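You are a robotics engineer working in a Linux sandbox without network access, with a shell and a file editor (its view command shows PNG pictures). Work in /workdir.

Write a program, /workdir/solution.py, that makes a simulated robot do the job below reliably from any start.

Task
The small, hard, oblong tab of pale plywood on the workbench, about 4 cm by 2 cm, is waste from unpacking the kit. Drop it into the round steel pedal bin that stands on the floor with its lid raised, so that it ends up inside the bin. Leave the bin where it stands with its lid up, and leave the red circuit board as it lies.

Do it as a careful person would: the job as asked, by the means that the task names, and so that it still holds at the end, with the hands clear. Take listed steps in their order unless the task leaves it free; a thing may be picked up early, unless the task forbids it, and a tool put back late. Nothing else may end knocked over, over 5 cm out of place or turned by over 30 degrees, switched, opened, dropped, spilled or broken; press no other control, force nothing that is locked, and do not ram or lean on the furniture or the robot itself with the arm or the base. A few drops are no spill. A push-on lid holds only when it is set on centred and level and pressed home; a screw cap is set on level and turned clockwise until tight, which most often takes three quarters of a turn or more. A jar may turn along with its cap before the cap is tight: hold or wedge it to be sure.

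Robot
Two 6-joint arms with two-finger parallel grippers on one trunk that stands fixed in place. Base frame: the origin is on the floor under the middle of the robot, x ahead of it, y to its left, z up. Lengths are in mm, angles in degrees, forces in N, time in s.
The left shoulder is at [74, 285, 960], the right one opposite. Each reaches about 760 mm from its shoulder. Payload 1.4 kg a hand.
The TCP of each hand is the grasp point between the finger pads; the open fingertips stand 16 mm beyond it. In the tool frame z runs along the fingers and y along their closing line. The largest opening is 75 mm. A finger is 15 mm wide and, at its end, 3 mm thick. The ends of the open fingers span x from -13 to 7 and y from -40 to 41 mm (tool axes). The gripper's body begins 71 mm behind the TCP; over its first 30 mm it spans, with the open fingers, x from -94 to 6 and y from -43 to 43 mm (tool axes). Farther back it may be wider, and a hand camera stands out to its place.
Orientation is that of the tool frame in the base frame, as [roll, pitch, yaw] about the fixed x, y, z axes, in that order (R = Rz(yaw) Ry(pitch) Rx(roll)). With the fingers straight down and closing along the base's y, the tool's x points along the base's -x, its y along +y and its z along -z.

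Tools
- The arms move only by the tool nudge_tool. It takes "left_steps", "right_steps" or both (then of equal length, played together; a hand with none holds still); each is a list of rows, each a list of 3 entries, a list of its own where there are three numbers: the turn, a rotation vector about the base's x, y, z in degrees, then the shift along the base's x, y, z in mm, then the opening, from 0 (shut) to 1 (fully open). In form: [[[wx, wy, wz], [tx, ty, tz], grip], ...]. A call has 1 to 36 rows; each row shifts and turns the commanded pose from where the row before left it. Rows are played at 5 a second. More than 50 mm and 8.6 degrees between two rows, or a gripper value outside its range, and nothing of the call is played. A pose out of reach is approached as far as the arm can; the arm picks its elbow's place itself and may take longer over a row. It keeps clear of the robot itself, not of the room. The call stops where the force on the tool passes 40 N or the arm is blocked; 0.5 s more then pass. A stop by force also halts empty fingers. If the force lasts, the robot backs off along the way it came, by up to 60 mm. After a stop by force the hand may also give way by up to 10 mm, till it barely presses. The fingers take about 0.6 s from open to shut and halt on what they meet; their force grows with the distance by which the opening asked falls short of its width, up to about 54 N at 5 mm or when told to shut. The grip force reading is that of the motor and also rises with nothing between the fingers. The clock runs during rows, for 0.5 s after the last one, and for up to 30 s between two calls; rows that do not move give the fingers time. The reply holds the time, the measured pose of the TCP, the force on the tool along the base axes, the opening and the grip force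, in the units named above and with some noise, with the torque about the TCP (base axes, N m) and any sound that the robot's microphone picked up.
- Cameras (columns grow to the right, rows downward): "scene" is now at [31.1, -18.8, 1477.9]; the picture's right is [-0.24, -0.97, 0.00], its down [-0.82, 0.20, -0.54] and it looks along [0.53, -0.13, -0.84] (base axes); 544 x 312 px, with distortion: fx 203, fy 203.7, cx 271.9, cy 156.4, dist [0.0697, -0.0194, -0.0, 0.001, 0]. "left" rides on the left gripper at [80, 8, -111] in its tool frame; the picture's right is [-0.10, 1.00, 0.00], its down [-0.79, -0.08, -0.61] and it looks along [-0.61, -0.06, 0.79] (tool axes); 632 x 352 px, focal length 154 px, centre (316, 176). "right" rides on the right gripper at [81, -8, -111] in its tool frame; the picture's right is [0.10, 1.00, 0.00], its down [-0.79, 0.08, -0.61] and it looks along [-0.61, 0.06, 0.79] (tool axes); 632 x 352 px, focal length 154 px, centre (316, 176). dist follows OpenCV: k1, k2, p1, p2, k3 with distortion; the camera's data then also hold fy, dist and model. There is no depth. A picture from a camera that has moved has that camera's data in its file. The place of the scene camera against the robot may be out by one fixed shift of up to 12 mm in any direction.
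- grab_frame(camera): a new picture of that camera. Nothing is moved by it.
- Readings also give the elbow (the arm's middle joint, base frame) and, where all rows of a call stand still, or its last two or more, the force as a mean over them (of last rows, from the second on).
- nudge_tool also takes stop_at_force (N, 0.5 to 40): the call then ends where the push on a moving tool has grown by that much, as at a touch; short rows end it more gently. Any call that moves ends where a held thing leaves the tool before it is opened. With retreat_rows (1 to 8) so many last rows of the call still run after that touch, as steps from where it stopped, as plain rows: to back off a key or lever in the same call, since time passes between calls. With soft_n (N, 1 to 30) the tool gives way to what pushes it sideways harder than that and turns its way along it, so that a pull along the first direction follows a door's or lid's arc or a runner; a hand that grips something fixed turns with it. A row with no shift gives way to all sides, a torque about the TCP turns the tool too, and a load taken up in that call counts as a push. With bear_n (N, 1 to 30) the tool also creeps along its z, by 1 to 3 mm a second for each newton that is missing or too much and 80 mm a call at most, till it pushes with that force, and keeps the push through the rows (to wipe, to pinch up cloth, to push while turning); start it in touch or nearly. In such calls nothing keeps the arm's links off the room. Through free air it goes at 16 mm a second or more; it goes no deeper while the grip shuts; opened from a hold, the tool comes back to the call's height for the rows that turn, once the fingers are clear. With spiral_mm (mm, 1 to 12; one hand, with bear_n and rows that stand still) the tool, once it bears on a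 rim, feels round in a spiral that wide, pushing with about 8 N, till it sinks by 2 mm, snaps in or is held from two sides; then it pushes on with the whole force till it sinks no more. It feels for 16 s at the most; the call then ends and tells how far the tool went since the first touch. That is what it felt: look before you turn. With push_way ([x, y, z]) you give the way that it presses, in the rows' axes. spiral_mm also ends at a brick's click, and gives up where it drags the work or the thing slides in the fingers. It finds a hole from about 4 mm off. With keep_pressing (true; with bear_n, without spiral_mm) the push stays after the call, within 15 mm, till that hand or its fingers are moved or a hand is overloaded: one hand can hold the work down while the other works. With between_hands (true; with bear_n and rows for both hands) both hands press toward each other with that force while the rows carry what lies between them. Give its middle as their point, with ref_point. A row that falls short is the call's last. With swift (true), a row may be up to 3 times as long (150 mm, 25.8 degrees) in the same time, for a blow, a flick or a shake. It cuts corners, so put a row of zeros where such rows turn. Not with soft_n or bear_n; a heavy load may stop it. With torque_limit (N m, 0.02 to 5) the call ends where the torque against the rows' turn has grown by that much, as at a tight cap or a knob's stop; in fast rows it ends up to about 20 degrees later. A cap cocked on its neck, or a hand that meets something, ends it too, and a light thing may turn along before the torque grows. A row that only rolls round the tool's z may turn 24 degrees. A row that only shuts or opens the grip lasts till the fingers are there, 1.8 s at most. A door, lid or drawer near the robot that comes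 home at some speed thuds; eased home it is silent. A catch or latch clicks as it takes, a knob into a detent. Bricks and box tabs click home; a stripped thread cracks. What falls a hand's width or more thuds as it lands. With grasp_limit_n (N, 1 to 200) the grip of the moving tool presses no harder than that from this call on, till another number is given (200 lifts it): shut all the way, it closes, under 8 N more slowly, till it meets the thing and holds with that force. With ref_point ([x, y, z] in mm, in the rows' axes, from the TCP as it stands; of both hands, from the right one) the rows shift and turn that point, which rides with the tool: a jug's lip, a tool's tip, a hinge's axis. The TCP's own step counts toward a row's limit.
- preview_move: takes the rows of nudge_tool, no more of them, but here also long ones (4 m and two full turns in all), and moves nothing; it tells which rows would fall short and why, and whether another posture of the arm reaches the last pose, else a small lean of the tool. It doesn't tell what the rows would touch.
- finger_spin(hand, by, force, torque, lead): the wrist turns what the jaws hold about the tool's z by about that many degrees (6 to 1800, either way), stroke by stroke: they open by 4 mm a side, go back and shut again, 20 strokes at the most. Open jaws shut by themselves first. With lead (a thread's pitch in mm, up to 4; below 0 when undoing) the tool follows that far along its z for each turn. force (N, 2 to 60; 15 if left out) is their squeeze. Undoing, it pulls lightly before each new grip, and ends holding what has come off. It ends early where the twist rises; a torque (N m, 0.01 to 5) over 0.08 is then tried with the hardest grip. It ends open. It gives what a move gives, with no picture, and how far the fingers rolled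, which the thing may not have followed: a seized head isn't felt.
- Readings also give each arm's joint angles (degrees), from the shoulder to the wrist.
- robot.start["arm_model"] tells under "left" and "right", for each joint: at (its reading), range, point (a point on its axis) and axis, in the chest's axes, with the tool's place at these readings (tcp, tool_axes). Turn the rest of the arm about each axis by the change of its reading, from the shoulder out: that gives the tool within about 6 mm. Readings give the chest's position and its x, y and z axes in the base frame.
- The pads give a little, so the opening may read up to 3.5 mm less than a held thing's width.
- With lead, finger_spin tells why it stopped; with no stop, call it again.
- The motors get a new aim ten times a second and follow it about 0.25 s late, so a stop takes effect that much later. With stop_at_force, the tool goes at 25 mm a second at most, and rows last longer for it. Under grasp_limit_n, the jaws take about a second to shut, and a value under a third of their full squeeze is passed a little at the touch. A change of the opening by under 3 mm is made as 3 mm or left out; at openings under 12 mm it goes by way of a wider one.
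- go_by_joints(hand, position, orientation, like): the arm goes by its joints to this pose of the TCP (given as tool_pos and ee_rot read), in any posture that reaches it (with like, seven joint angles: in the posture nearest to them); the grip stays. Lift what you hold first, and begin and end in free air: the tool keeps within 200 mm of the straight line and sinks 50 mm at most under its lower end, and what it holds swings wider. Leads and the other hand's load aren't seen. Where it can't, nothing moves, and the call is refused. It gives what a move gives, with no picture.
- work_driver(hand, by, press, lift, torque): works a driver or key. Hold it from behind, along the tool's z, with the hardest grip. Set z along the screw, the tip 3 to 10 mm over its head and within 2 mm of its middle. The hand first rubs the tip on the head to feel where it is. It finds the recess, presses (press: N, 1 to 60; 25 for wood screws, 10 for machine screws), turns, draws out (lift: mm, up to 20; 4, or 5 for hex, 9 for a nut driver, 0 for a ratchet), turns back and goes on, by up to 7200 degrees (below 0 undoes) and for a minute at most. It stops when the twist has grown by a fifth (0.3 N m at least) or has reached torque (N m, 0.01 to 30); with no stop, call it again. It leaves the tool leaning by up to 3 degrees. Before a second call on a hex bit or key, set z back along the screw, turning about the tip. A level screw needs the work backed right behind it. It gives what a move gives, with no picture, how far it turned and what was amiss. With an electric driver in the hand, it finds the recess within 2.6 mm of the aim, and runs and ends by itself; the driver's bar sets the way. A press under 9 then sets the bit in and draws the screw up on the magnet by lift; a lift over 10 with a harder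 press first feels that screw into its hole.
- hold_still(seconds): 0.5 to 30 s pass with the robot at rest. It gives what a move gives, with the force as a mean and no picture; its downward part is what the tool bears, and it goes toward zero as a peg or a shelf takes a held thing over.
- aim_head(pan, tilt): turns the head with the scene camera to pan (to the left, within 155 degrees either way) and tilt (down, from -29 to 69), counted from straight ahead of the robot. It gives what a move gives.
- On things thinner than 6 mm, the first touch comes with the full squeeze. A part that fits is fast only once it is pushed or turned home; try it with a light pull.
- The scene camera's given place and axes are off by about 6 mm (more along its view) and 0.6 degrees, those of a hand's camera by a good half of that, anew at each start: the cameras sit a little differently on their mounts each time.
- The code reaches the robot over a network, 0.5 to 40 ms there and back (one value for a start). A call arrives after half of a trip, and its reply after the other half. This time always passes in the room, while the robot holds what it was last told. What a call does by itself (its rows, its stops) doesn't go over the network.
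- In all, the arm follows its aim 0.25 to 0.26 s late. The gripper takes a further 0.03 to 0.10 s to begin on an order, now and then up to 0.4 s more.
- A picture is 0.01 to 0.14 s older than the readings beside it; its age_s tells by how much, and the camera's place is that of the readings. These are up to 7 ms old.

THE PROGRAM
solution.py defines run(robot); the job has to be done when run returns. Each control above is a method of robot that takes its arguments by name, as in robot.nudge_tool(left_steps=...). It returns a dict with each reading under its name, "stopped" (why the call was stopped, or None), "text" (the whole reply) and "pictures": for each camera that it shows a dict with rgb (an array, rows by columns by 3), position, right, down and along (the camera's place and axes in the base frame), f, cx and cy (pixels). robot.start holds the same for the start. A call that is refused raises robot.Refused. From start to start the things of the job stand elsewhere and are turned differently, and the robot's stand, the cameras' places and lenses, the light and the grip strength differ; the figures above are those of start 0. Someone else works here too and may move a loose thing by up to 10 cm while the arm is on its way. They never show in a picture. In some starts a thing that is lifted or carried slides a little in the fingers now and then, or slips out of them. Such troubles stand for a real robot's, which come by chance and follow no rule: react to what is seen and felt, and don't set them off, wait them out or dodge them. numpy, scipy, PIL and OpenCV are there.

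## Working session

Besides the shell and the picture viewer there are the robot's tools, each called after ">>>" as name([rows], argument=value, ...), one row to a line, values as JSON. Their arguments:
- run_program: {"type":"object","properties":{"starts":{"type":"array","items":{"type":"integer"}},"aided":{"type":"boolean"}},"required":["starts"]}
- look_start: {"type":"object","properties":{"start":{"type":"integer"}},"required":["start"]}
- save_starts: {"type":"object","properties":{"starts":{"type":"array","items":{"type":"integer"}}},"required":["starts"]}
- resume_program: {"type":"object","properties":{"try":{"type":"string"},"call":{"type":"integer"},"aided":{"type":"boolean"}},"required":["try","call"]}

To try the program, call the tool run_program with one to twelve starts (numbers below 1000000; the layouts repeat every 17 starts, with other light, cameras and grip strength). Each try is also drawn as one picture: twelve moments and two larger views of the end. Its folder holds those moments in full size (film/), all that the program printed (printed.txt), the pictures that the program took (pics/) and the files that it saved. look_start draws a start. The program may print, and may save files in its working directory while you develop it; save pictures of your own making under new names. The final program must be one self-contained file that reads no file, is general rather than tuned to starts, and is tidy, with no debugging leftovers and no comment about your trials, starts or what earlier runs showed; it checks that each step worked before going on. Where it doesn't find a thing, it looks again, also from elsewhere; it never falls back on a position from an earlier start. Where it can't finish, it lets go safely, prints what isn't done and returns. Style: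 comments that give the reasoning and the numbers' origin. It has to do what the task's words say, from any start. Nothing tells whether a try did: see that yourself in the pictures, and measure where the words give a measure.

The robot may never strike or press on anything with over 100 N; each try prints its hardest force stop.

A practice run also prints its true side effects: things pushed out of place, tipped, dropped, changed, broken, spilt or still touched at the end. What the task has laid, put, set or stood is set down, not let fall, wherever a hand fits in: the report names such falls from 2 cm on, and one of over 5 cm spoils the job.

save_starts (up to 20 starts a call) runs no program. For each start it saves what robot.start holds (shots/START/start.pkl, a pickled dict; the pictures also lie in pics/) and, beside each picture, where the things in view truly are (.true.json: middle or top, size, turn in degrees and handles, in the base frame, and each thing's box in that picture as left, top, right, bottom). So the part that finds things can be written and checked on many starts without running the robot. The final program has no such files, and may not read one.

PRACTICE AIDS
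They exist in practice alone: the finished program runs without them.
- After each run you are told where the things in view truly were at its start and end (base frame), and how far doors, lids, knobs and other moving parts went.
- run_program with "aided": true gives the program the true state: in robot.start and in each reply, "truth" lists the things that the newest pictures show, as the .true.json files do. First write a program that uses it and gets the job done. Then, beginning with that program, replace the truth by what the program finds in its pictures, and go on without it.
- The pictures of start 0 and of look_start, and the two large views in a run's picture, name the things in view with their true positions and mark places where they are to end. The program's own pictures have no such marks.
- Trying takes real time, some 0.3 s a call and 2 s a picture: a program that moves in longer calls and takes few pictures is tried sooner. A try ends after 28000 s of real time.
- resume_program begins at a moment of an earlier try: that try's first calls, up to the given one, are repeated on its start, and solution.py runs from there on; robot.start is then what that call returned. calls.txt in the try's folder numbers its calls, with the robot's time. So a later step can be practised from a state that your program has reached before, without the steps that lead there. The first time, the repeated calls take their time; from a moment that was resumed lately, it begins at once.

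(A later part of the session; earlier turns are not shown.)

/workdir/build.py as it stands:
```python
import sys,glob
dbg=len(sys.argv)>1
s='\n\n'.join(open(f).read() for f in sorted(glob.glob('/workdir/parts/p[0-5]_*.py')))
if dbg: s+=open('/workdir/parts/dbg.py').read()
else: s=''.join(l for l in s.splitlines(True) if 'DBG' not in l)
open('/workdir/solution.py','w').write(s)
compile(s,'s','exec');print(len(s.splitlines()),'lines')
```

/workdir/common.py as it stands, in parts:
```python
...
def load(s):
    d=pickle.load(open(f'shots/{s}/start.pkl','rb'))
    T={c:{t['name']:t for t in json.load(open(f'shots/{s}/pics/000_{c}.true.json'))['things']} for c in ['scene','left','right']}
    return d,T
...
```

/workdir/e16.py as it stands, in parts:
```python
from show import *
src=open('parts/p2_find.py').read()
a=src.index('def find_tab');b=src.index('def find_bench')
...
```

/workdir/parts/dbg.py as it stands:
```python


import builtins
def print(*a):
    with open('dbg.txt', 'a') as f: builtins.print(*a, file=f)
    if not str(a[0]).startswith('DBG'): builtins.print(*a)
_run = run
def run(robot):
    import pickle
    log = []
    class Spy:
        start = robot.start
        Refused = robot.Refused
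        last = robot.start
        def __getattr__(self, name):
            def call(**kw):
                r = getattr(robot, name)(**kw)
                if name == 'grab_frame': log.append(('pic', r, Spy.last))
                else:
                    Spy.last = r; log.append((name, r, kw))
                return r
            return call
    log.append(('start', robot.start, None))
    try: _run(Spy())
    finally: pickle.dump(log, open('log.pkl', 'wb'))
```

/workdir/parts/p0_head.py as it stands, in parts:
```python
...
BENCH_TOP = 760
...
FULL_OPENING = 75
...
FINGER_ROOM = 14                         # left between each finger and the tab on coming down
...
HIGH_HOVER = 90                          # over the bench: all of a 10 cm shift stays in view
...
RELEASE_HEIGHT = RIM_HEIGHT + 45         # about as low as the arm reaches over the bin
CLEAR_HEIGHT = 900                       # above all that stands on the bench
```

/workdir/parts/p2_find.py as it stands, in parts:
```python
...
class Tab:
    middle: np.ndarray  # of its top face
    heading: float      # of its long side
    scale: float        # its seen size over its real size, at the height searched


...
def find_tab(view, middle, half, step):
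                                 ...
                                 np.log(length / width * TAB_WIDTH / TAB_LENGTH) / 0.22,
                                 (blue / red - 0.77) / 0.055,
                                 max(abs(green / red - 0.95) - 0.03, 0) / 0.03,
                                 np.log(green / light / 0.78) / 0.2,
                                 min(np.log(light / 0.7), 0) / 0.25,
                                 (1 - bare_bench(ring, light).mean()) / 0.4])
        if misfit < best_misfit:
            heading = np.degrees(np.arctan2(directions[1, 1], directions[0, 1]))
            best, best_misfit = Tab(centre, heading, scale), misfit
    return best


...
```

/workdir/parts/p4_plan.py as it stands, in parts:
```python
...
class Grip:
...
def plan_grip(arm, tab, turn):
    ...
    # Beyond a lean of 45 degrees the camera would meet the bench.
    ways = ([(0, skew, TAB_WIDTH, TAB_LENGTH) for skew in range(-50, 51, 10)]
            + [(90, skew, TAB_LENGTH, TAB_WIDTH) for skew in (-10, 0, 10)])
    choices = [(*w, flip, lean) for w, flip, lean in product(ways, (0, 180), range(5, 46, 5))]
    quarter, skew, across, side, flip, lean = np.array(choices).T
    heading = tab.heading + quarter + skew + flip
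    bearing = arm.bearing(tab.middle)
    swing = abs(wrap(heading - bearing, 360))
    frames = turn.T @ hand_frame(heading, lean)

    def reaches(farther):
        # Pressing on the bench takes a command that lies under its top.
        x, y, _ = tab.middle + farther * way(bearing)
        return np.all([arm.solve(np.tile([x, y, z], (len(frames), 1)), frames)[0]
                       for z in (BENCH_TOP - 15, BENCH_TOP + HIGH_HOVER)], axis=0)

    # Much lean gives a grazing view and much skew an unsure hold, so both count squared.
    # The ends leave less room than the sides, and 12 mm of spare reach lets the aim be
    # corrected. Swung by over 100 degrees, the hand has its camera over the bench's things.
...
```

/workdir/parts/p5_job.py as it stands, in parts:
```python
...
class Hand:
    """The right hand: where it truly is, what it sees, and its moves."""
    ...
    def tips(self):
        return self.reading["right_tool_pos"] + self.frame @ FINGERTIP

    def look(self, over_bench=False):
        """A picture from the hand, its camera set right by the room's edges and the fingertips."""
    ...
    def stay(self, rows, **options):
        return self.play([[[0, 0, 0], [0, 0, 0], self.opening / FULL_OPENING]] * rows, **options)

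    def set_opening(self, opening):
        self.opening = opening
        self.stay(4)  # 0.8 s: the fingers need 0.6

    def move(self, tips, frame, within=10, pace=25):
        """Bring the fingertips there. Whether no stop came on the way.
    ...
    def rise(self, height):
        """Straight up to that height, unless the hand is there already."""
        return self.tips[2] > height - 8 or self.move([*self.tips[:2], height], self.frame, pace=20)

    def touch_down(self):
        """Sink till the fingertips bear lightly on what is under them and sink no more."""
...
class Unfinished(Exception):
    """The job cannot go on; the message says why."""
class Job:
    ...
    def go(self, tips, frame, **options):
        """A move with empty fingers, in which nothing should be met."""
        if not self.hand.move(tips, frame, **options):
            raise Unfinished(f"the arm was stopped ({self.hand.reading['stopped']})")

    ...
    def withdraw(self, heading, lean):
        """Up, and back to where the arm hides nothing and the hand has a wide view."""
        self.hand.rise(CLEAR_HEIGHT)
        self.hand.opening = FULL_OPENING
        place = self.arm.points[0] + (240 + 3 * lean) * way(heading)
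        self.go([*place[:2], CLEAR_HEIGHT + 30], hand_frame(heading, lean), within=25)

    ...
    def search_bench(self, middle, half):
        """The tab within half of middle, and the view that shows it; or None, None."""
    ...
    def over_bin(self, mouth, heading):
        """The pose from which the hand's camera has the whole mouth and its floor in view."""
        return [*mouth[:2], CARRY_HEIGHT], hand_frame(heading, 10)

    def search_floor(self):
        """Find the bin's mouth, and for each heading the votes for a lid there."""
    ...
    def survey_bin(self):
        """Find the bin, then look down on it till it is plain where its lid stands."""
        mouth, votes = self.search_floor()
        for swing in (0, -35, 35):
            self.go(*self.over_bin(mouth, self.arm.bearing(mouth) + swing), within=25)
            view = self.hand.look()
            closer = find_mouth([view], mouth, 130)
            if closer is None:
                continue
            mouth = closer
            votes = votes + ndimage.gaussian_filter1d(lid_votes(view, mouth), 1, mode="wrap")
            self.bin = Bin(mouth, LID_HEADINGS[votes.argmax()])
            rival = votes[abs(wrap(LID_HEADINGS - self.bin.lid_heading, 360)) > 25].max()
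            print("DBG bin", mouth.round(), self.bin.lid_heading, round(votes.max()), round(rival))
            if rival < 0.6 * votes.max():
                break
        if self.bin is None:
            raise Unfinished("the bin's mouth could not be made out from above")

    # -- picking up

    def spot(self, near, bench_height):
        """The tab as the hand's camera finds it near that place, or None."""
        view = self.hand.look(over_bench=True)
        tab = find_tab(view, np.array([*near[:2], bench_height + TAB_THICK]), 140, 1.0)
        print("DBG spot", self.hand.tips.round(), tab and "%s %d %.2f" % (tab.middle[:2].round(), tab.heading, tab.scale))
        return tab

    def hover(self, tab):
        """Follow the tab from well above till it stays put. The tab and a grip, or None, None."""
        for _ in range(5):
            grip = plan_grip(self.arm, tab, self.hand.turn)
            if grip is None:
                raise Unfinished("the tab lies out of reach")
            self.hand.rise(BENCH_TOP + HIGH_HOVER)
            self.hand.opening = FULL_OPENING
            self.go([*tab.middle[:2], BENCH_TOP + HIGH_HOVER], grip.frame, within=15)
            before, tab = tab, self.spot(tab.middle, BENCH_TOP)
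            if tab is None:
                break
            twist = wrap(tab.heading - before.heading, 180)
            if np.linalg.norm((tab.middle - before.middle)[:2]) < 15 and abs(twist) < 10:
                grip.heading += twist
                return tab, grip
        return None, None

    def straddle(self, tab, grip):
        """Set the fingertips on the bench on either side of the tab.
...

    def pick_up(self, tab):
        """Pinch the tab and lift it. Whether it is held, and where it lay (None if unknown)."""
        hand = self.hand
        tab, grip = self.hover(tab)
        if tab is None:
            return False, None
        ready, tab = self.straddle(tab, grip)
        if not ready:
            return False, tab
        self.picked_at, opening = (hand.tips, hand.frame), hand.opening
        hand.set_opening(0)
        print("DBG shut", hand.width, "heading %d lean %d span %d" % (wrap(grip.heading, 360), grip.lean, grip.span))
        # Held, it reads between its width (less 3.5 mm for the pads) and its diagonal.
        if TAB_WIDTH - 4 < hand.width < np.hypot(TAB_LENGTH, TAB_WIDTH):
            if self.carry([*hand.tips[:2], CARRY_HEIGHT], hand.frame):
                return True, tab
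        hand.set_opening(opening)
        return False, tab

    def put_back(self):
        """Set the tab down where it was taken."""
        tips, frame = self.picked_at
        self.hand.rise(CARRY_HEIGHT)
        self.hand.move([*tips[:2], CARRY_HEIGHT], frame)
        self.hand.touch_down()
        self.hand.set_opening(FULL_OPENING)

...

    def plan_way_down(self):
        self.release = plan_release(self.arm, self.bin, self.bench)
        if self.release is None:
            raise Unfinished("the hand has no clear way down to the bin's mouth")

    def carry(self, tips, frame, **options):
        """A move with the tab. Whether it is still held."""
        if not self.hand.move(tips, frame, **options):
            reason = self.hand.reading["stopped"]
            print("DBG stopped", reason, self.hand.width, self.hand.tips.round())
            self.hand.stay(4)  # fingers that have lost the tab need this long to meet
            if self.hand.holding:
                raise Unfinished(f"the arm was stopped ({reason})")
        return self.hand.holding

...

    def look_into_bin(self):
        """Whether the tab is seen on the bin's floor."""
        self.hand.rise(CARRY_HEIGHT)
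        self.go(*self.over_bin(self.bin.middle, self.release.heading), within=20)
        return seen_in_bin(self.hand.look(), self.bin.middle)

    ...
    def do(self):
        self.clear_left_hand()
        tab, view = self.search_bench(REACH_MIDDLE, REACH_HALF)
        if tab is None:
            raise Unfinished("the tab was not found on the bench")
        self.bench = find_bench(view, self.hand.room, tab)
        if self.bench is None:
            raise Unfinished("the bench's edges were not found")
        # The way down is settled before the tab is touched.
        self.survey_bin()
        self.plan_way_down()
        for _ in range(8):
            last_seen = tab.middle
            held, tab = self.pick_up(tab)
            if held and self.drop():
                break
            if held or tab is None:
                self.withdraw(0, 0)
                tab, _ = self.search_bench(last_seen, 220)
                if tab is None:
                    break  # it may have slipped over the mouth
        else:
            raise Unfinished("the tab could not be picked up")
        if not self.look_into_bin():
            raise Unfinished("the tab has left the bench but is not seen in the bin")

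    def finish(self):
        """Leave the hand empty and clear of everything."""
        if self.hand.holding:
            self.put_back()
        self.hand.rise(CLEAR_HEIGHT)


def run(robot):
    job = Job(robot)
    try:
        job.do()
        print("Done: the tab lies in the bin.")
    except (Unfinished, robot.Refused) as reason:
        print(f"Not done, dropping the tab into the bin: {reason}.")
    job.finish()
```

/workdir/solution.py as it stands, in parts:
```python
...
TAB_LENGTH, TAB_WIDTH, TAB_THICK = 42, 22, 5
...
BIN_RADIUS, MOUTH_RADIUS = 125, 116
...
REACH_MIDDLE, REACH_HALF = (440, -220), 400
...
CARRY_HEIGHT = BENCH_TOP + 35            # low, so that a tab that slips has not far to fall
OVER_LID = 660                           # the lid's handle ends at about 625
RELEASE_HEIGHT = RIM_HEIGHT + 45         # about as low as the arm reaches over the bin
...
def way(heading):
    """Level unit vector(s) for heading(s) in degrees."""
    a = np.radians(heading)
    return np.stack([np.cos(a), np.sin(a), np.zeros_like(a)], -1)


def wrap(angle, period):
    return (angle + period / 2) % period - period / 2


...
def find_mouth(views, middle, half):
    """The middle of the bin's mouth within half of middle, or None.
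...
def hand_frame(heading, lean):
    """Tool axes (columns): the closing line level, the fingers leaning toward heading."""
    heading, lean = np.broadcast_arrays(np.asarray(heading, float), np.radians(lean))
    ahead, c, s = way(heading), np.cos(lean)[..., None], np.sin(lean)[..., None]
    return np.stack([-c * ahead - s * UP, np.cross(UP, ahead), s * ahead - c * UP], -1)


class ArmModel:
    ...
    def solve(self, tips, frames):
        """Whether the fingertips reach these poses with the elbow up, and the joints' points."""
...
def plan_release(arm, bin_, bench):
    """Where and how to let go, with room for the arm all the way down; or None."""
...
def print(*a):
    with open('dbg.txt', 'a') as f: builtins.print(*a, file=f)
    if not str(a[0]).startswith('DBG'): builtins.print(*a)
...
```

```bash
cd /workdir && python3 - <<'E'
s=open('parts/p2_find.py').read()
s=s.replace('''    scale: float        # its seen size over its real size, at the height searched
''','''    board: np.ndarray   # points of the red board that are seen close beside it
''')
s=s.replace('''            best, best_misfit = Tab(centre, heading, scale), misfit
''','''            board = grid[(away < 45) & (ratio[..., 0] > 0.3) & (ratio[..., 1] < 0.6 * ratio[..., 0])]
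            best, best_misfit = Tab(centre, heading, board), misfit
''')
open('parts/p2_find.py','w').write(s)

s=open('parts/p4_plan.py').read()
a=s.index("    def reaches(farther)")
s=s[:a]+'''    askew = np.radians(abs(skew))
    span, play = across / np.cos(askew), (side - across * np.tan(askew)) / 2

    def reaches(farther):
        # Pressing on the bench takes a command that lies under its top.
        x, y, _ = tab.middle + farther * way(bearing)
        return np.all([arm.solve(np.tile([x, y, z], (len(frames), 1)), frames)[0]
                       for z in (BENCH_TOP - 15, BENCH_TOP + HIGH_HOVER)], axis=0)

    # Much lean gives a grazing view and much skew an unsure hold, so both count squared.
    # The ends leave less room than the sides; 12 mm of spare reach lets the aim be corrected.
    cost = lean ** 2 / 30 + skew ** 2 / 10 + 15 * (quarter > 0) + 15 * ~reaches(12) + swing / 20
    # A finger that came down on the board would drag it along in closing.
    for sign in (-1, 1):
        finger = tab.middle + sign * (span / 2 + FINGER_ROOM)[:, None] * way(heading + 90)
        cost += 200 * (np.linalg.norm(finger[:, None] - tab.board, axis=-1) < 10).any(1)
    # Swung by over 100 degrees, the hand would have its camera over the things on the bench.
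    cost[~reaches(0) | (swing > 100)] = np.inf
    best = cost.argmin()
    return Grip(heading[best], lean[best], span[best], play[best]) if cost[best] < np.inf else None
'''
s=s.replace("frames = turn.T @ hand_frame(heading, lean)\n\n    askew","frames = turn.T @ hand_frame(heading, lean)\n    askew")
open('parts/p4_plan.py','w').write(s)

s=open('parts/p5_job.py').read()
s=s.replace('''"%s %d %.2f" % (tab.middle[:2].round(), tab.heading, tab.scale))''','''"%s %d %d" % (tab.middle[:2].round(), tab.heading, len(tab.board)))''')
s=s.replace('''        self.hand.rise(CLEAR_HEIGHT)
        self.hand.opening = FULL_OPENING
        place = self.arm.points[0] + (240 + 3 * lean) * way(heading)
        self.go([*place[:2], CLEAR_HEIGHT + 30], hand_frame(heading, lean), within=25)''','''        self.hand.rise(BENCH_TOP + HIGH_HOVER)
        self.hand.opening = FULL_OPENING
        # The wrist stays 240 mm from the arm's axis; lean carries the tips 3 mm a degree farther.
        place = self.arm.points[0] + (240 + 3 * lean) * way(heading)
        self.go([*place[:2], CLEAR_HEIGHT], hand_frame(heading, lean), within=25)''')
a=s.index("    def finish(self)")
s=s[:a]+'''    def finish(self):
        """Leave the hand empty and clear of everything."""
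        if self.hand.holding:
            self.put_back()
        self.withdraw(0, 0)


def run(robot):
    job = Job(robot)
    try:
        job.do()
        print("Done: the tab lies in the bin.")
    except (Unfinished, robot.Refused) as reason:
        print(f"The tab is not known to be in the bin: {reason}.")
    try:
        job.finish()
    except (Unfinished, robot.Refused) as reason:
        print(f"The hand is not drawn back: {reason}.")
'''
open('parts/p5_job.py','w').write(s)
s=open('parts/p0_head.py').read()
s=s.replace("CLEAR_HEIGHT = 900 ","CLEAR_HEIGHT = 930 ")
open('parts/p0_head.py','w').write(s)
E
cat > parts/test_slip.py <<'E'

# TEST ONLY: fake a slip by opening the fingers in one of the carrying calls
import types
_hplay = Hand.play
_state = {'n': 0, 'done': False}
def _play(self, rows, **o):
    mode = int(abs(self.robot.start['right_tool_pos'][0])) % 3
    if self.holding and not _state['done']:
        z = self.tips[2]; dz = sum(r[1][2] for r in rows); d = np.linalg.norm(np.sum([r[1][:2] for r in rows], 0))
        if (mode == 0 and dz > 15 and z > 764) or (mode == 1 and d > 100) or (mode == 2 and z < 700):
            _state['done'] = True; print('DBG FAKE SLIP mode', mode, self.tips.round())
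            k = 1 if mode == 1 else len(rows)
            _hplay(self, rows[:k] + [[[0, 0, 0], [0, 0, 0], 0.8]] * 3 + [[[0, 0, 0], [0, 0, 0], 0]] * 2)
            self.reading['stopped'] = 'fake'
            return False
    return _hplay(self, rows, **o)
Hand.play = _play
E
python3 build.py dbg && python3 - <<'E'
s=open('/workdir/solution.py').read()
open('/workdir/solution.py','w').write(s+open('/workdir/parts/test_slip.py').read())
from common import *
print([(s,int(abs(load(s)[0]['right_tool_pos'][0]))%3) for s in range(17)])
E
```

```text
977 lines
[(0, 0), (1, 0), (2, 0), (3, 1), (4, 0), (5, 2), (6, 1), (7, 2), (8, 0), (9, 2), (10, 1), (11, 0), (12, 0), (13, 1), (14, 0), (15, 2), (16, 1)]
```

>>> run_program(starts=[4,13,5], aided=true)

```text
start 4: the program ran to its end; ended at 39 s after 27 calls; force stops 0; side effects: none; picture: runs/018_start4/film.png
truly, at the start (base frame, mm): plywood spacer middle [525.0, -55.0, 762.0], turned -117.0 degrees; pedal bin middle [355.0, -350.0, 172.0], turned -7.0 degrees; heater board middle [473.0, 107.0, 761.0], turned 31.0 degrees; brass wool tip cleaner middle [685.0, 405.0, 781.0], turned -90.0 degrees; solder wick reel middle [683.0, 294.0, 764.0], turned -80.0 degrees; iron rest middle [740.0, 485.0, 793.0], turned -90.0 degrees; flux jar lid middle [700.0, 180.0, 792.0], turned -90.0 degrees; flux jar middle [700.0, 180.0, 777.0], turned -90.0 degrees; hot plate switch middle [676.0, 110.0, 812.0], slid to 0.0 (shut 0.0, open 12.0)
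truly, at the end (base frame, mm): plywood spacer middle [528.0, -50.0, 762.0], turned -117.0 degrees; pedal bin middle [355.0, -350.0, 172.0], turned -7.0 degrees; heater board middle [473.0, 107.0, 761.0], turned 31.0 degrees; brass wool tip cleaner middle [685.0, 405.0, 781.0], turned -90.0 degrees; solder wick reel middle [683.0, 294.0, 764.0], turned -80.0 degrees; iron rest middle [740.0, 485.0, 793.0], turned -90.0 degrees; flux jar lid middle [700.0, 180.0, 792.0], turned -90.0 degrees; flux jar middle [700.0, 180.0, 777.0], turned -90.0 degrees; hot plate switch middle [676.0, 110.0, 812.0], slid to 0.0 (shut 0.0, open 12.0)
truly, parts that move: hot plate switch slides from 0 (shut) to 12 (open) mm: 0 at the start, 0 to 0 on the way, 0 at the end; pedal bin lid turns from 0 (shut) to 94 (open) degrees: 94 at the start, 94 to 94 on the way, 94 at the end; hot plate dial turns from 0 (shut) to 240 (open) degrees: 0 at the start, 0 to 0 on the way, 0 at the end
The tab is not known to be in the bin: the arm was stopped (fake).

start 13: the program ran to its end; ended at 73 s after 50 calls; force stops 0; side effects: none; picture: runs/018_start13/film.png
truly, at the start (base frame, mm): plywood spacer middle [459.0, -71.0, 762.0], turned 167.0 degrees; pedal bin middle [530.0, -380.0, 172.0], turned -175.0 degrees; heater board middle [611.0, 47.0, 761.0], turned 6.0 degrees
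truly, at the end (base frame, mm): plywood spacer middle [534.0, -381.0, 26.0], turned 170.0 degrees; pedal bin middle [530.0, -380.0, 172.0], turned -175.0 degrees; heater board middle [611.0, 47.0, 761.0], turned 6.0 degrees
truly, parts that move: pedal bin lid turns from 0 (shut) to 94 (open) degrees: 94 at the start, 94 to 94 on the way, 94 at the end; hot plate dial turns from 0 (shut) to 240 (open) degrees: 0 at the start, 0 to 0 on the way, 0 at the end; hot plate switch slides from 0 (shut) to 12 (open) mm: 0 at the start, 0 to 0 on the way, 0 at the end; pedal turns from 0 (shut) to 6 (open) degrees: -0 at the start, -0 to -0 on the way, -0 at the end
Done: the tab lies in the bin.

start 5: the program ran to its end; ended at 60 s after 43 calls; force stops 0; side effects: none; picture: runs/018_start5/film.png
truly, at the start (base frame, mm): plywood spacer middle [483.0, -31.0, 762.0], turned 145.0 degrees; pedal bin middle [467.0, -325.0, 172.0], turned -58.0 degrees; heater board middle [511.0, 247.0, 761.0], turned -39.0 degrees
truly, at the end (base frame, mm): plywood spacer middle [477.0, -326.0, 26.0], turned 146.0 degrees; pedal bin middle [467.0, -325.0, 172.0], turned -58.0 degrees; heater board middle [511.0, 247.0, 761.0], turned -39.0 degrees
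truly, parts that move: pedal bin lid turns from 0 (shut) to 94 (open) degrees: 94 at the start, 94 to 94 on the way, 94 at the end; hot plate dial turns from 0 (shut) to 240 (open) degrees: 0 at the start, 0 to 0 on the way, 0 at the end; hot plate switch slides from 0 (shut) to 12 (open) mm: 0 at the start, 0 to 0 on the way, 0 at the end; pedal turns from 0 (shut) to 6 (open) degrees: -0 at the start, -0 to -0 on the way, -0 at the end
Done: the tab lies in the bin.
```

```bash
cd /workdir && for d in runs/018_*; do echo == $d; cut -c5- $d/dbg.txt | tr '\n' ';'; echo; done
```

```text
== runs/018_start13
search [470. -67. 765.];bin [ 535. -384.  345.] 276.0 134 85;bin [ 535. -385.  345.] 276.0 209 105;spot [475. -71. 863.] [462. -63.] 166 0;spot [462. -65. 785.] [459. -64.] 166 0;spot [462. -65. 762.] [457. -64.] 165 0;  miss [-5.3 -0.2] -1 drift [ -0.1   0.1 -23.2];shut 20.4 heading -14 lean 5 span 22;FAKE SLIP mode 1 [465. -64. 797.];stopped fake 0.0 [466. -65. 798.];search [473. -68. 765.];spot [471. -69. 854.] [461. -65.] 166 0;spot [460. -66. 785.] [461. -64.] 166 0;spot [461. -65. 762.] [459. -64.] 166 0;  miss [-2.6  0.5] 0 drift [  0.9   0.8 -23.3];shut 20.4 heading -13 lean 5 span 22;mouth [ 533. -382.  345.] 20.4;release [ 538. -384.  391.] thud;yellow 0.31;: the tab lies in the bin.;
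== runs/018_start4
search [529. -42. 765.];bin [ 354. -351.  345.] 84.0 145 44;spot [534. -45. 859.] [525. -44.] 62 0;spot [521. -44. 781.] [530. -39.] 62 0;spot [523. -43. 767.] [526. -47.] 63 0;  miss [-1.8 -4.7] 0 drift [  2.1   1.  -13.4];shut 20.5 heading 63 lean 20 span 22;FAKE SLIP mode 0 [524. -41. 768.];stopped fake 20.5 [519. -44. 772.];tab is not known to be in the bin: the arm was stopped (fake).;
== runs/018_start5
search [484. -28. 765.];bin [ 469. -319.  345.] 30.0 170 33;spot [489. -28. 861.] [487. -31.] 144 0;spot [483. -32. 780.] [486. -31.] 143 0;spot [485. -31. 761.] [483. -30.] 144 0;  miss [-1.9 -0.6] 0 drift [  1.8   1.2 -18.6];shut 20.5 heading -35 lean 20 span 22;mouth [ 469. -325.  345.] 20.5;FAKE SLIP mode 2 [ 468. -324.  661.];stopped fake 0.0 [ 476. -327.  391.];search None;search None;search None;search None;search None;search None;yellow 0.30;: the tab lies in the bin.;
```

```bash
cd /workdir && grep -rhi "stop" runs/*/printed.txt runs/*/calls.txt 2>/dev/null | cut -c1-220 | sed 's/[0-9.]\+/N/g' | sort | uniq -c | sort -rn | head -8; python3 - <<'E'
from common import *
S=set()
for f in glob.glob('runs/*/log.pkl'):
    try:L=pickle.load(open(f,'rb'))
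    except Exception: continue
    for e in L:
        if isinstance(e[1],dict) and e[1].get('stopped'):S.add(e[1]['stopped'][:200])
print(S)
E
```

```text
      1 touch t N [N, -N, N] [N, N, -N] F [-N, -N, -N] [-N, -N, N] w N N [N, N, N, N, N, N, -N] stopped in row N (right hand): the force on the tool changed by as mu
      1 stopped in row N (right hand): the force on the tool changed by as much as was asked; the commanded pose now lies on the row's line, as far along as the tool got
      1 The tab is not known to be in the bin: the arm was stopped (fake)N
{"stopped in row 2 (right hand): the force on the tool changed by as much as was asked; the commanded pose now lies on the row's line, as far along as the tool got", 'fake'}
```

```bash
cd /workdir && python3 - <<'E'
s=open('parts/p5_job.py').read()
a=s.index("    def pick_up");b=s.index("    def look_into_bin")
s=s[:a]+'''    def pinch(self, tab):
        """Try to get the tab between the shut fingers. Gives it as last seen, or None."""
        hand = self.hand
        tab, grip = self.hover(tab)
        if tab is None:
            return None
        ready, tab = self.straddle(tab, grip)
        if ready:
            self.picked_at, opening = (hand.tips, hand.frame), hand.opening
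            hand.set_opening(0)
            print("DBG shut", hand.width, "heading %d lean %d span %d" % (wrap(grip.heading, 360), grip.lean, grip.span))
            # Held, it reads between its width (less 3.5 mm for the pads) and its diagonal.
            if not TAB_WIDTH - 4 < hand.width < np.hypot(TAB_LENGTH, TAB_WIDTH):
                hand.set_opening(opening)
        return tab

    def put_back(self):
        """Set the tab down where it was taken."""
        tips, frame = self.picked_at
        self.hand.rise(CARRY_HEIGHT)
        self.hand.move([*tips[:2], CARRY_HEIGHT], frame)
        self.hand.touch_down()
        self.hand.set_opening(FULL_OPENING)

    # -- dropping

    def plan_way_down(self):
        self.release = plan_release(self.arm, self.bin, self.bench)
        if self.release is None:
            raise Unfinished("the hand has no clear way down to the bin's mouth")

    def carry(self, tips, frame, within):
        """A move with the tab. Whether it came to its end with the tab still held."""
        if self.hand.move(tips, frame, within):
            return self.hand.holding
        print("DBG stopped", self.hand.reading["stopped"], self.hand.width, self.hand.tips.round())
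        self.hand.stay(4)  # time for fingers that have lost the tab to meet
        return False

    def drop(self):
        """Lift the tab, take it down to the mouth and let it go. Whether it came to that."""
        hand = self.hand
        if not (self.carry([*hand.tips[:2], CARRY_HEIGHT], hand.frame, 15)
                and self.carry(*self.over_bin(self.bin.middle, self.release.heading), 20)):
            return False
        # The bin is loose too. Sight is good to 10 mm: if it seems 25 mm off, it was moved.
        mouth = find_mouth([hand.look()], self.bin.middle, 60)
        print("DBG mouth", mouth, hand.width)
        if mouth is None or np.linalg.norm(mouth - self.bin.middle) > 25:
            return False
        for height in (CARRY_HEIGHT, OVER_LID, RELEASE_HEIGHT):
            if not self.carry([*self.release.place[:2], height], self.release.frame, 12):
                return False
        if np.linalg.norm((hand.tips - mouth)[:2]) > MOUTH_RADIUS - 45:
            return False
        hand.set_opening(FULL_OPENING)
        print("DBG release", hand.tips.round(), hand.reading.get("heard"))
        return True

'''+s[b:]
s=s.replace('''        mouth, votes = self.search_floor()
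        for swing''','''        self.bin = None
        mouth, votes = self.search_floor()
        for swing''')
s=s.replace('''            raise Unfinished("the bin's mouth could not be made out from above")
''','''            raise Unfinished("the bin's mouth could not be made out from above")
        self.release = plan_release(self.arm, self.bin, self.bench)
        if self.release is None:
            raise Unfinished("the hand has no clear way down to the bin's mouth")
''')
s=s.replace('''"""Find the bin, then look down on it till it is plain where its lid stands."""''','''"""Find the bin, look down on it till its lid's place is plain, and plan the way down."""''')
a=s.index("    def plan_way_down");b=s.index("    def carry")
s=s[:a]+s[b:]
a=s.index("        # The way down is settled");b=s.index("        if not self.look_into_bin")
s=s[:a]+'''        self.survey_bin()
        put_backs = 0
        for _ in range(8):
            last_seen, tab = tab.middle, self.pinch(tab)
            pinched = self.hand.holding
            if pinched and self.drop():
                break
            if self.hand.holding:
                # The way was not as planned: the tab waits on the bench during a new survey.
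                put_backs += 1
                if put_backs > 2:
                    raise Unfinished("the hand does not get to the bin's mouth")
                self.put_back()
                self.withdraw(0, 0)
                self.survey_bin()
            if pinched or tab is None:
                self.withdraw(0, 0)
                tab, _ = self.search_bench(last_seen, 220)
                if tab is None:
                    break  # it may have slipped over the mouth
        else:
            raise Unfinished("eight tries at the tab have failed")
'''+s[b:]
s=s.replace('"the tab has left the bench but is not seen in the bin"','"it is seen neither on the bench nor in the bin"')
open('parts/p5_job.py','w').write(s)
E
cat > parts/test_place.py <<'E'

# TEST ONLY: first lay the tab in an awkward place, then do the job
_do = Job.do
_pg = plan_grip
def _test_do(self):
    T = {t['name']: t for t in self.robot.start['truth']}
    mode = MODES[tuple(np.round(T['pedal bin']['centre'][:2]).astype(int))]
    if mode[0] == 'skew':
        src = inspect.getsource(_pg).replace('skew ** 2 / 10', '5 * abs(abs(skew) - %d) + 9 * abs(lean - %d)' % mode[1:]).replace('15 * (quarter > 0)', '999 * (quarter > 0)')
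        exec(src, globals())
        return _do(self)
    tab, view = self.search_bench(REACH_MIDDLE, REACH_HALF)
    while not self.hand.holding:
        tab = self.pinch(tab) or self.search_bench(REACH_MIDDLE, REACH_HALF)[0]
    self.picked_at = np.array([*mode[1], 760.]), hand_frame(mode[2], mode[3])
    self.put_back(); self.withdraw(0, 0)
    print('DBG ---- placed')
    _do(self)
Job.do = _test_do
import inspect
MODES = {(355, -350): ('skew', 40, 40), (530, -380): ('skew', 50, 20), (467, -325): ('skew', 20, 30),
         (459, -371): ('place', (585, 2), -5, 40), (443, -385): ('place', (690, -110), 17, 45), (438, -293): ('place', (398, -33), 45, 10)}
E
python3 build.py dbg && cat parts/test_place.py >> solution.py
```

```text
977 lines
```

>>> run_program(starts=[4,13,5,3,6,8], aided=true)

```text
start 4: the program ran to its end; ended at 53 s after 38 calls; force stops 0; side effects: none; picture: runs/019_start4/film.png
truly, at the start (base frame, mm): plywood spacer middle [525.0, -55.0, 762.0], turned -117.0 degrees; pedal bin middle [355.0, -350.0, 172.0], turned -7.0 degrees; heater board middle [473.0, 107.0, 761.0], turned 31.0 degrees; brass wool tip cleaner middle [685.0, 405.0, 781.0], turned -90.0 degrees; solder wick reel middle [683.0, 294.0, 764.0], turned -80.0 degrees; iron rest middle [740.0, 485.0, 793.0], turned -90.0 degrees; flux jar lid middle [700.0, 180.0, 792.0], turned -90.0 degrees; flux jar middle [700.0, 180.0, 777.0], turned -90.0 degrees; hot plate switch middle [676.0, 110.0, 812.0], slid to 0.0 (shut 0.0, open 12.0)
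truly, at the end (base frame, mm): plywood spacer middle [367.0, -349.0, 26.0], turned 168.0 degrees; pedal bin middle [355.0, -350.0, 172.0], turned -7.0 degrees; heater board middle [473.0, 107.0, 761.0], turned 31.0 degrees; brass wool tip cleaner middle [685.0, 405.0, 781.0], turned -90.0 degrees; solder wick reel middle [683.0, 294.0, 764.0], turned -80.0 degrees; iron rest middle [740.0, 485.0, 793.0], turned -90.0 degrees; flux jar lid middle [700.0, 180.0, 792.0], turned -90.0 degrees; flux jar middle [700.0, 180.0, 777.0], turned -90.0 degrees; hot plate switch middle [676.0, 110.0, 812.0], slid to 0.0 (shut 0.0, open 12.0)
truly, parts that move: hot plate switch slides from 0 (shut) to 12 (open) mm: 0 at the start, 0 to 0 on the way, 0 at the end; pedal bin lid turns from 0 (shut) to 94 (open) degrees: 94 at the start, 94 to 94 on the way, 94 at the end; hot plate dial turns from 0 (shut) to 240 (open) degrees: 0 at the start, 0 to 0 on the way, 0 at the end; pedal turns from 0 (shut) to 6 (open) degrees: -0 at the start, -0 to -0 on the way, -0 at the end
Done: the tab lies in the bin.

start 13: the program ran to its end; ended at 78 s after 56 calls; force stops 0; side effects: none; picture: runs/019_start13/film.png
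truly, at the start (base frame, mm): plywood spacer middle [459.0, -71.0, 762.0], turned 167.0 degrees; pedal bin middle [530.0, -380.0, 172.0], turned -175.0 degrees; heater board middle [611.0, 47.0, 761.0], turned 6.0 degrees
truly, at the end (base frame, mm): plywood spacer middle [522.0, -384.0, 26.0], turned 174.0 degrees; pedal bin middle [530.0, -380.0, 172.0], turned -175.0 degrees; heater board middle [611.0, 47.0, 761.0], turned 6.0 degrees
truly, parts that move: pedal bin lid turns from 0 (shut) to 94 (open) degrees: 94 at the start, 94 to 94 on the way, 94 at the end; hot plate dial turns from 0 (shut) to 240 (open) degrees: 0 at the start, 0 to 0 on the way, 0 at the end; hot plate switch slides from 0 (shut) to 12 (open) mm: 0 at the start, 0 to 0 on the way, 0 at the end; pedal turns from 0 (shut) to 6 (open) degrees: -0 at the start, -0 to -0 on the way, -0 at the end
Done: the tab lies in the bin.

start 5: the program ran to its end; ended at 48 s after 36 calls; force stops 0; side effects: none; picture: runs/019_start5/film.png
truly, at the start (base frame, mm): plywood spacer middle [483.0, -31.0, 762.0], turned 145.0 degrees; pedal bin middle [467.0, -325.0, 172.0], turned -58.0 degrees; heater board middle [511.0, 247.0, 761.0], turned -39.0 degrees
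truly, at the end (base frame, mm): plywood spacer middle [481.0, -323.0, 26.0], turned 147.0 degrees; pedal bin middle [467.0, -325.0, 172.0], turned -58.0 degrees; heater board middle [511.0, 247.0, 761.0], turned -39.0 degrees
truly, parts that move: pedal bin lid turns from 0 (shut) to 94 (open) degrees: 94 at the start, 94 to 94 on the way, 94 at the end; hot plate dial turns from 0 (shut) to 240 (open) degrees: 0 at the start, 0 to 0 on the way, 0 at the end; hot plate switch slides from 0 (shut) to 12 (open) mm: 0 at the start, 0 to 0 on the way, 0 at the end; pedal turns from 0 (shut) to 6 (open) degrees: -0 at the start, -0 to -0 on the way, -0 at the end
Done: the tab lies in the bin.

start 3: the program ran to its end; ended at 150 s after 102 calls; force stops 0; side effects: none; picture: runs/019_start3/film.png
truly, at the start (base frame, mm): plywood spacer middle [508.0, -98.0, 762.0], turned 152.0 degrees; pedal bin middle [459.0, -371.0, 172.0], turned 97.0 degrees; heater board middle [584.0, 79.0, 761.0], turned 173.0 degrees; brass wool tip cleaner middle [735.0, 355.0, 781.0], turned -90.0 degrees; solder wick reel middle [733.0, 244.0, 764.0], turned -80.0 degrees; iron rest middle [790.0, 435.0, 793.0], turned -90.0 degrees
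truly, at the end (base frame, mm): plywood spacer middle [583.0, 7.0, 762.0], turned 171.0 degrees; pedal bin middle [459.0, -371.0, 172.0], turned 97.0 degrees; heater board middle [588.0, 85.0, 761.0], turned 174.0 degrees; brass wool tip cleaner middle [735.0, 355.0, 781.0], turned -90.0 degrees; solder wick reel middle [733.0, 244.0, 764.0], turned -80.0 degrees; iron rest middle [790.0, 435.0, 793.0], turned -90.0 degrees
truly, parts that move: hot plate dial turns from 0 (shut) to 240 (open) degrees: 0 at the start, 0 to 0 on the way, 0 at the end; hot plate switch slides from 0 (shut) to 12 (open) mm: 0 at the start, 0 to 0 on the way, 0 at the end; pedal bin lid turns from 0 (shut) to 94 (open) degrees: 94 at the start, 94 to 94 on the way, 94 at the end
The tab is not known to be in the bin: eight tries at the tab have failed.

start 6: the program ran to its end; ended at 45 s after 32 calls; force stops 0; side effects: none; picture: runs/019_start6/film.png
truly, at the start (base frame, mm): plywood spacer middle [511.0, -70.0, 762.0], turned -155.0 degrees; pedal bin middle [443.0, -385.0, 172.0], turned -78.0 degrees; heater board middle [619.0, 222.0, 761.0], turned 44.0 degrees; brass wool tip cleaner middle [735.0, 355.0, 781.0], turned -90.0 degrees; solder wick reel middle [733.0, 244.0, 764.0], turned -80.0 degrees; iron rest middle [790.0, 435.0, 793.0], turned -90.0 degrees
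truly, at the end (base frame, mm): plywood spacer middle [696.0, -102.0, 762.0], turned -162.0 degrees; pedal bin middle [443.0, -385.0, 172.0], turned -78.0 degrees; heater board middle [619.0, 222.0, 761.0], turned 44.0 degrees; brass wool tip cleaner middle [735.0, 355.0, 781.0], turned -90.0 degrees; solder wick reel middle [733.0, 244.0, 764.0], turned -80.0 degrees; iron rest middle [790.0, 435.0, 793.0], turned -90.0 degrees
truly, parts that move: hot plate dial turns from 0 (shut) to 240 (open) degrees: 0 at the start, 0 to 0 on the way, 0 at the end; hot plate switch slides from 0 (shut) to 12 (open) mm: 0 at the start, 0 to 0 on the way, 0 at the end; pedal bin lid turns from 0 (shut) to 94 (open) degrees: 94 at the start, 94 to 94 on the way, 94 at the end
The tab is not known to be in the bin: the tab lies out of reach.

start 8: the program ran to its end; ended at 74 s after 54 calls; force stops 0; side effects: none; picture: runs/019_start8/film.png
truly, at the start (base frame, mm): plywood spacer middle [507.0, 8.0, 762.0], turned -8.0 degrees; pedal bin middle [438.0, -293.0, 172.0], turned -104.0 degrees; heater board middle [567.0, 368.0, 761.0], turned 163.0 degrees; brass wool tip cleaner middle [685.0, 455.0, 781.0], turned -90.0 degrees; solder wick reel middle [683.0, 344.0, 764.0], turned -80.0 degrees; flux jar lid middle [700.0, 230.0, 792.0], turned -90.0 degrees; iron rest middle [740.0, 535.0, 793.0], turned -90.0 degrees; flux jar middle [700.0, 230.0, 777.0], turned -90.0 degrees
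truly, at the end (base frame, mm): plywood spacer middle [443.0, -291.0, 26.0], turned 2.0 degrees; pedal bin middle [438.0, -293.0, 172.0], turned -104.0 degrees; heater board middle [567.0, 368.0, 761.0], turned 163.0 degrees; brass wool tip cleaner middle [685.0, 455.0, 781.0], turned -90.0 degrees; solder wick reel middle [683.0, 344.0, 764.0], turned -80.0 degrees; flux jar lid middle [700.0, 230.0, 792.0], turned -90.0 degrees; iron rest middle [740.0, 535.0, 793.0], turned -90.0 degrees; flux jar middle [700.0, 230.0, 777.0], turned -90.0 degrees
truly, parts that move: hot plate dial turns from 0 (shut) to 240 (open) degrees: 0 at the start, 0 to 0 on the way, 0 at the end; hot plate switch slides from 0 (shut) to 12 (open) mm: 0 at the start, 0 to 0 on the way, 0 at the end; pedal bin lid turns from 0 (shut) to 94 (open) degrees: 94 at the start, 94 to 94 on the way, 94 at the end; pedal turns from 0 (shut) to 6 (open) degrees: -0 at the start, -0 to -0 on the way, -0 at the end
Done: the tab lies in the bin.
```

```bash
cd /workdir && for d in runs/019_*; do echo == $d; cut -c5- $d/dbg.txt | tr '\n' ';'; echo; done
```

```text
== runs/019_start13
search [471. -67. 765.];bin [ 536. -384.  345.] 276.0 133 87;bin [ 534. -386.  345.] 276.0 202 101;spot [473. -72. 862.] [459. -62.] 165 0;spot [460. -62. 784.] [460. -61.] 166 0;spot [461. -61. 764.] [455. -64.] 166 0;  miss [-6.9  1.1] 0 drift [  0.5   1.4 -19.2];spot [457. -63. 765.] [455. -66.] 167 0;  miss [-3.1 -0.7] 1 drift [  4.3   2.4 -21.3];shut 0.0 heading 37 lean 20 span 34;spot [454. -61. 851.] [446. -94.] 61 0;spot [448. -94. 852.] [448. -95.] 61 0;spot [445. -97. 780.] [448. -95.] 61 0;spot [446. -97. 764.] [442. -97.] 60 0;  miss [-3.5  1.2] -1 drift [  0.7   0.1 -15.8];shut 20.7 heading 10 lean 20 span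 34;mouth [ 532. -383.  345.] 20.7;release [ 543. -390.  393.] thud;yellow 0.28;: the tab lies in the bin.;
== runs/019_start3
search [ 510. -108.  765.];spot [ 511. -110.  854.] [511. -99.] 152 0;spot [ 510. -102.  782.] [510. -99.] 152 0;spot [ 512. -100.  760.] [508. -99.] 154 0;  miss [-3.6 -1.3] 2 drift [  2.3   2.1 -22.3];shut 20.5 heading -25 lean 10 span 22;---- placed;search [583.  -2. 765.];bin [ 461. -371.  345.] 192.0 58 11;spot [586.  -5. 861.] [582.   7.] 170 2829;spot [580.   6. 784.] None;search [583.  -2. 765.];spot [583.  -7. 855.] [582.   8.] 169 2895;spot [581.   8. 785.] None;search [583.  -2. 765.];spot [582.  -6. 854.] [583.   8.] 170 2904;spot [583.   6. 787.] None;search [583.  -2. 765.];spot [584.  -6. 856.] [583.   8.] 170 2891;spot [580.   7. 782.] None;search [583.  -2. 765.];spot [583.  -8. 855.] [582.   7.] 170 2898;spot [581.   9. 787.] None;search [583.  -2. 765.];spot [581.  -7. 855.] [583.   7.] 170 2921;spot [584.   7. 787.] None;search [583.  -2. 765.];spot [583.  -8. 855.] [583.   8.] 169 2903;spot [580.   8. 785.] None;search [583.  -2. 765.];spot [582.  -6. 855.] [583.   8.] 170 2919;spot [581.   7. 785.] None;search [583.  -2. 765.];tab is not known to be in the bin: eight tries at the tab have failed.;
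== runs/019_start4
search [529. -42. 765.];bin [ 354. -353.  345.] 84.0 149 43;spot [531. -45. 856.] [530. -43.] 62 0;spot [532. -41. 788.] [549. -36.] 59 0;spot [528. -44. 773.] [521. -49.] 59 0;  miss [-8.8 -2.3] -3 drift [-1.  -0.5 -9.4];spot [524. -48. 773.] [520. -47.] 60 0;  miss [-4.1  2.7] 1 drift [  3.2   1.3 -22.6];shut 20.5 heading 20 lean 40 span 28;mouth [ 357. -354.  345.] 20.5;release [ 360. -352.  389.] thud;yellow 0.29;: the tab lies in the bin.;
== runs/019_start5
search [484. -28. 765.];bin [ 469. -319.  345.] 30.0 171 33;spot [489. -28. 860.] [488. -30.] 144 0;spot [486. -29. 786.] [563. -64.] 141 0;spot [567. -60. 865.] [567. -66.] 141 0;spot [564. -65. 787.] [565. -66.] 141 0;spot [566. -64. 761.] [561. -65.] 142 0;  miss [-4.2 -2.2] 1 drift [  1.8   0.6 -25.4];shut 20.5 heading -17 lean 30 span 23;mouth [ 469. -325.  345.] 20.5;release [ 476. -320.  389.] thud;yellow 0.32;: the tab lies in the bin.;
== runs/019_start6
search [507. -66. 765.];spot [509. -68. 854.] [509. -77.] -155 0;spot [506. -74. 787.] [510. -78.] -155 0;spot [508. -80. 758.] [512. -77.] -156 0;  miss [5.3 1.3] 0 drift [  2.5   0.  -20.4];shut 20.5 heading 23 lean 15 span 22;---- placed;search [ 691. -100.  765.];bin [ 442. -382.  345.] 12.0 167 40;tab is not known to be in the bin: the tab lies out of reach.;
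== runs/019_start8
search [520.   3. 765.];spot [521.   2. 855.] [507.  14.] 170 0;spot [509.  13. 850.] [509.  15.] 170 0;spot [506.  15. 786.] [510.  15.] 169 0;spot [507.  16. 764.] [506.  16.] 173 0;  miss [-1.  -0.4] 3 drift [  1.3   0.8 -22. ];shut 20.4 heading -6 lean 25 span 22;---- placed;search [417. -41. 765.];bin [ 441. -290.  345.] 345.0 182 30;spot [420. -41. 861.] [403. -29.] -136 0;spot [402. -29. 849.] [403. -28.] -136 0;spot [402. -27. 784.] [403. -29.] -136 0;spot [402. -26. 761.] [402. -29.] -136 0;  miss [-2.4 -1.8] 0 drift [  0.5   1.2 -22.9];shut 20.4 heading 43 lean 5 span 22;mouth [ 442. -290.  345.] 20.4;release [ 448. -289.  394.] thud;yellow 0.31;: the tab lies in the bin.;
```

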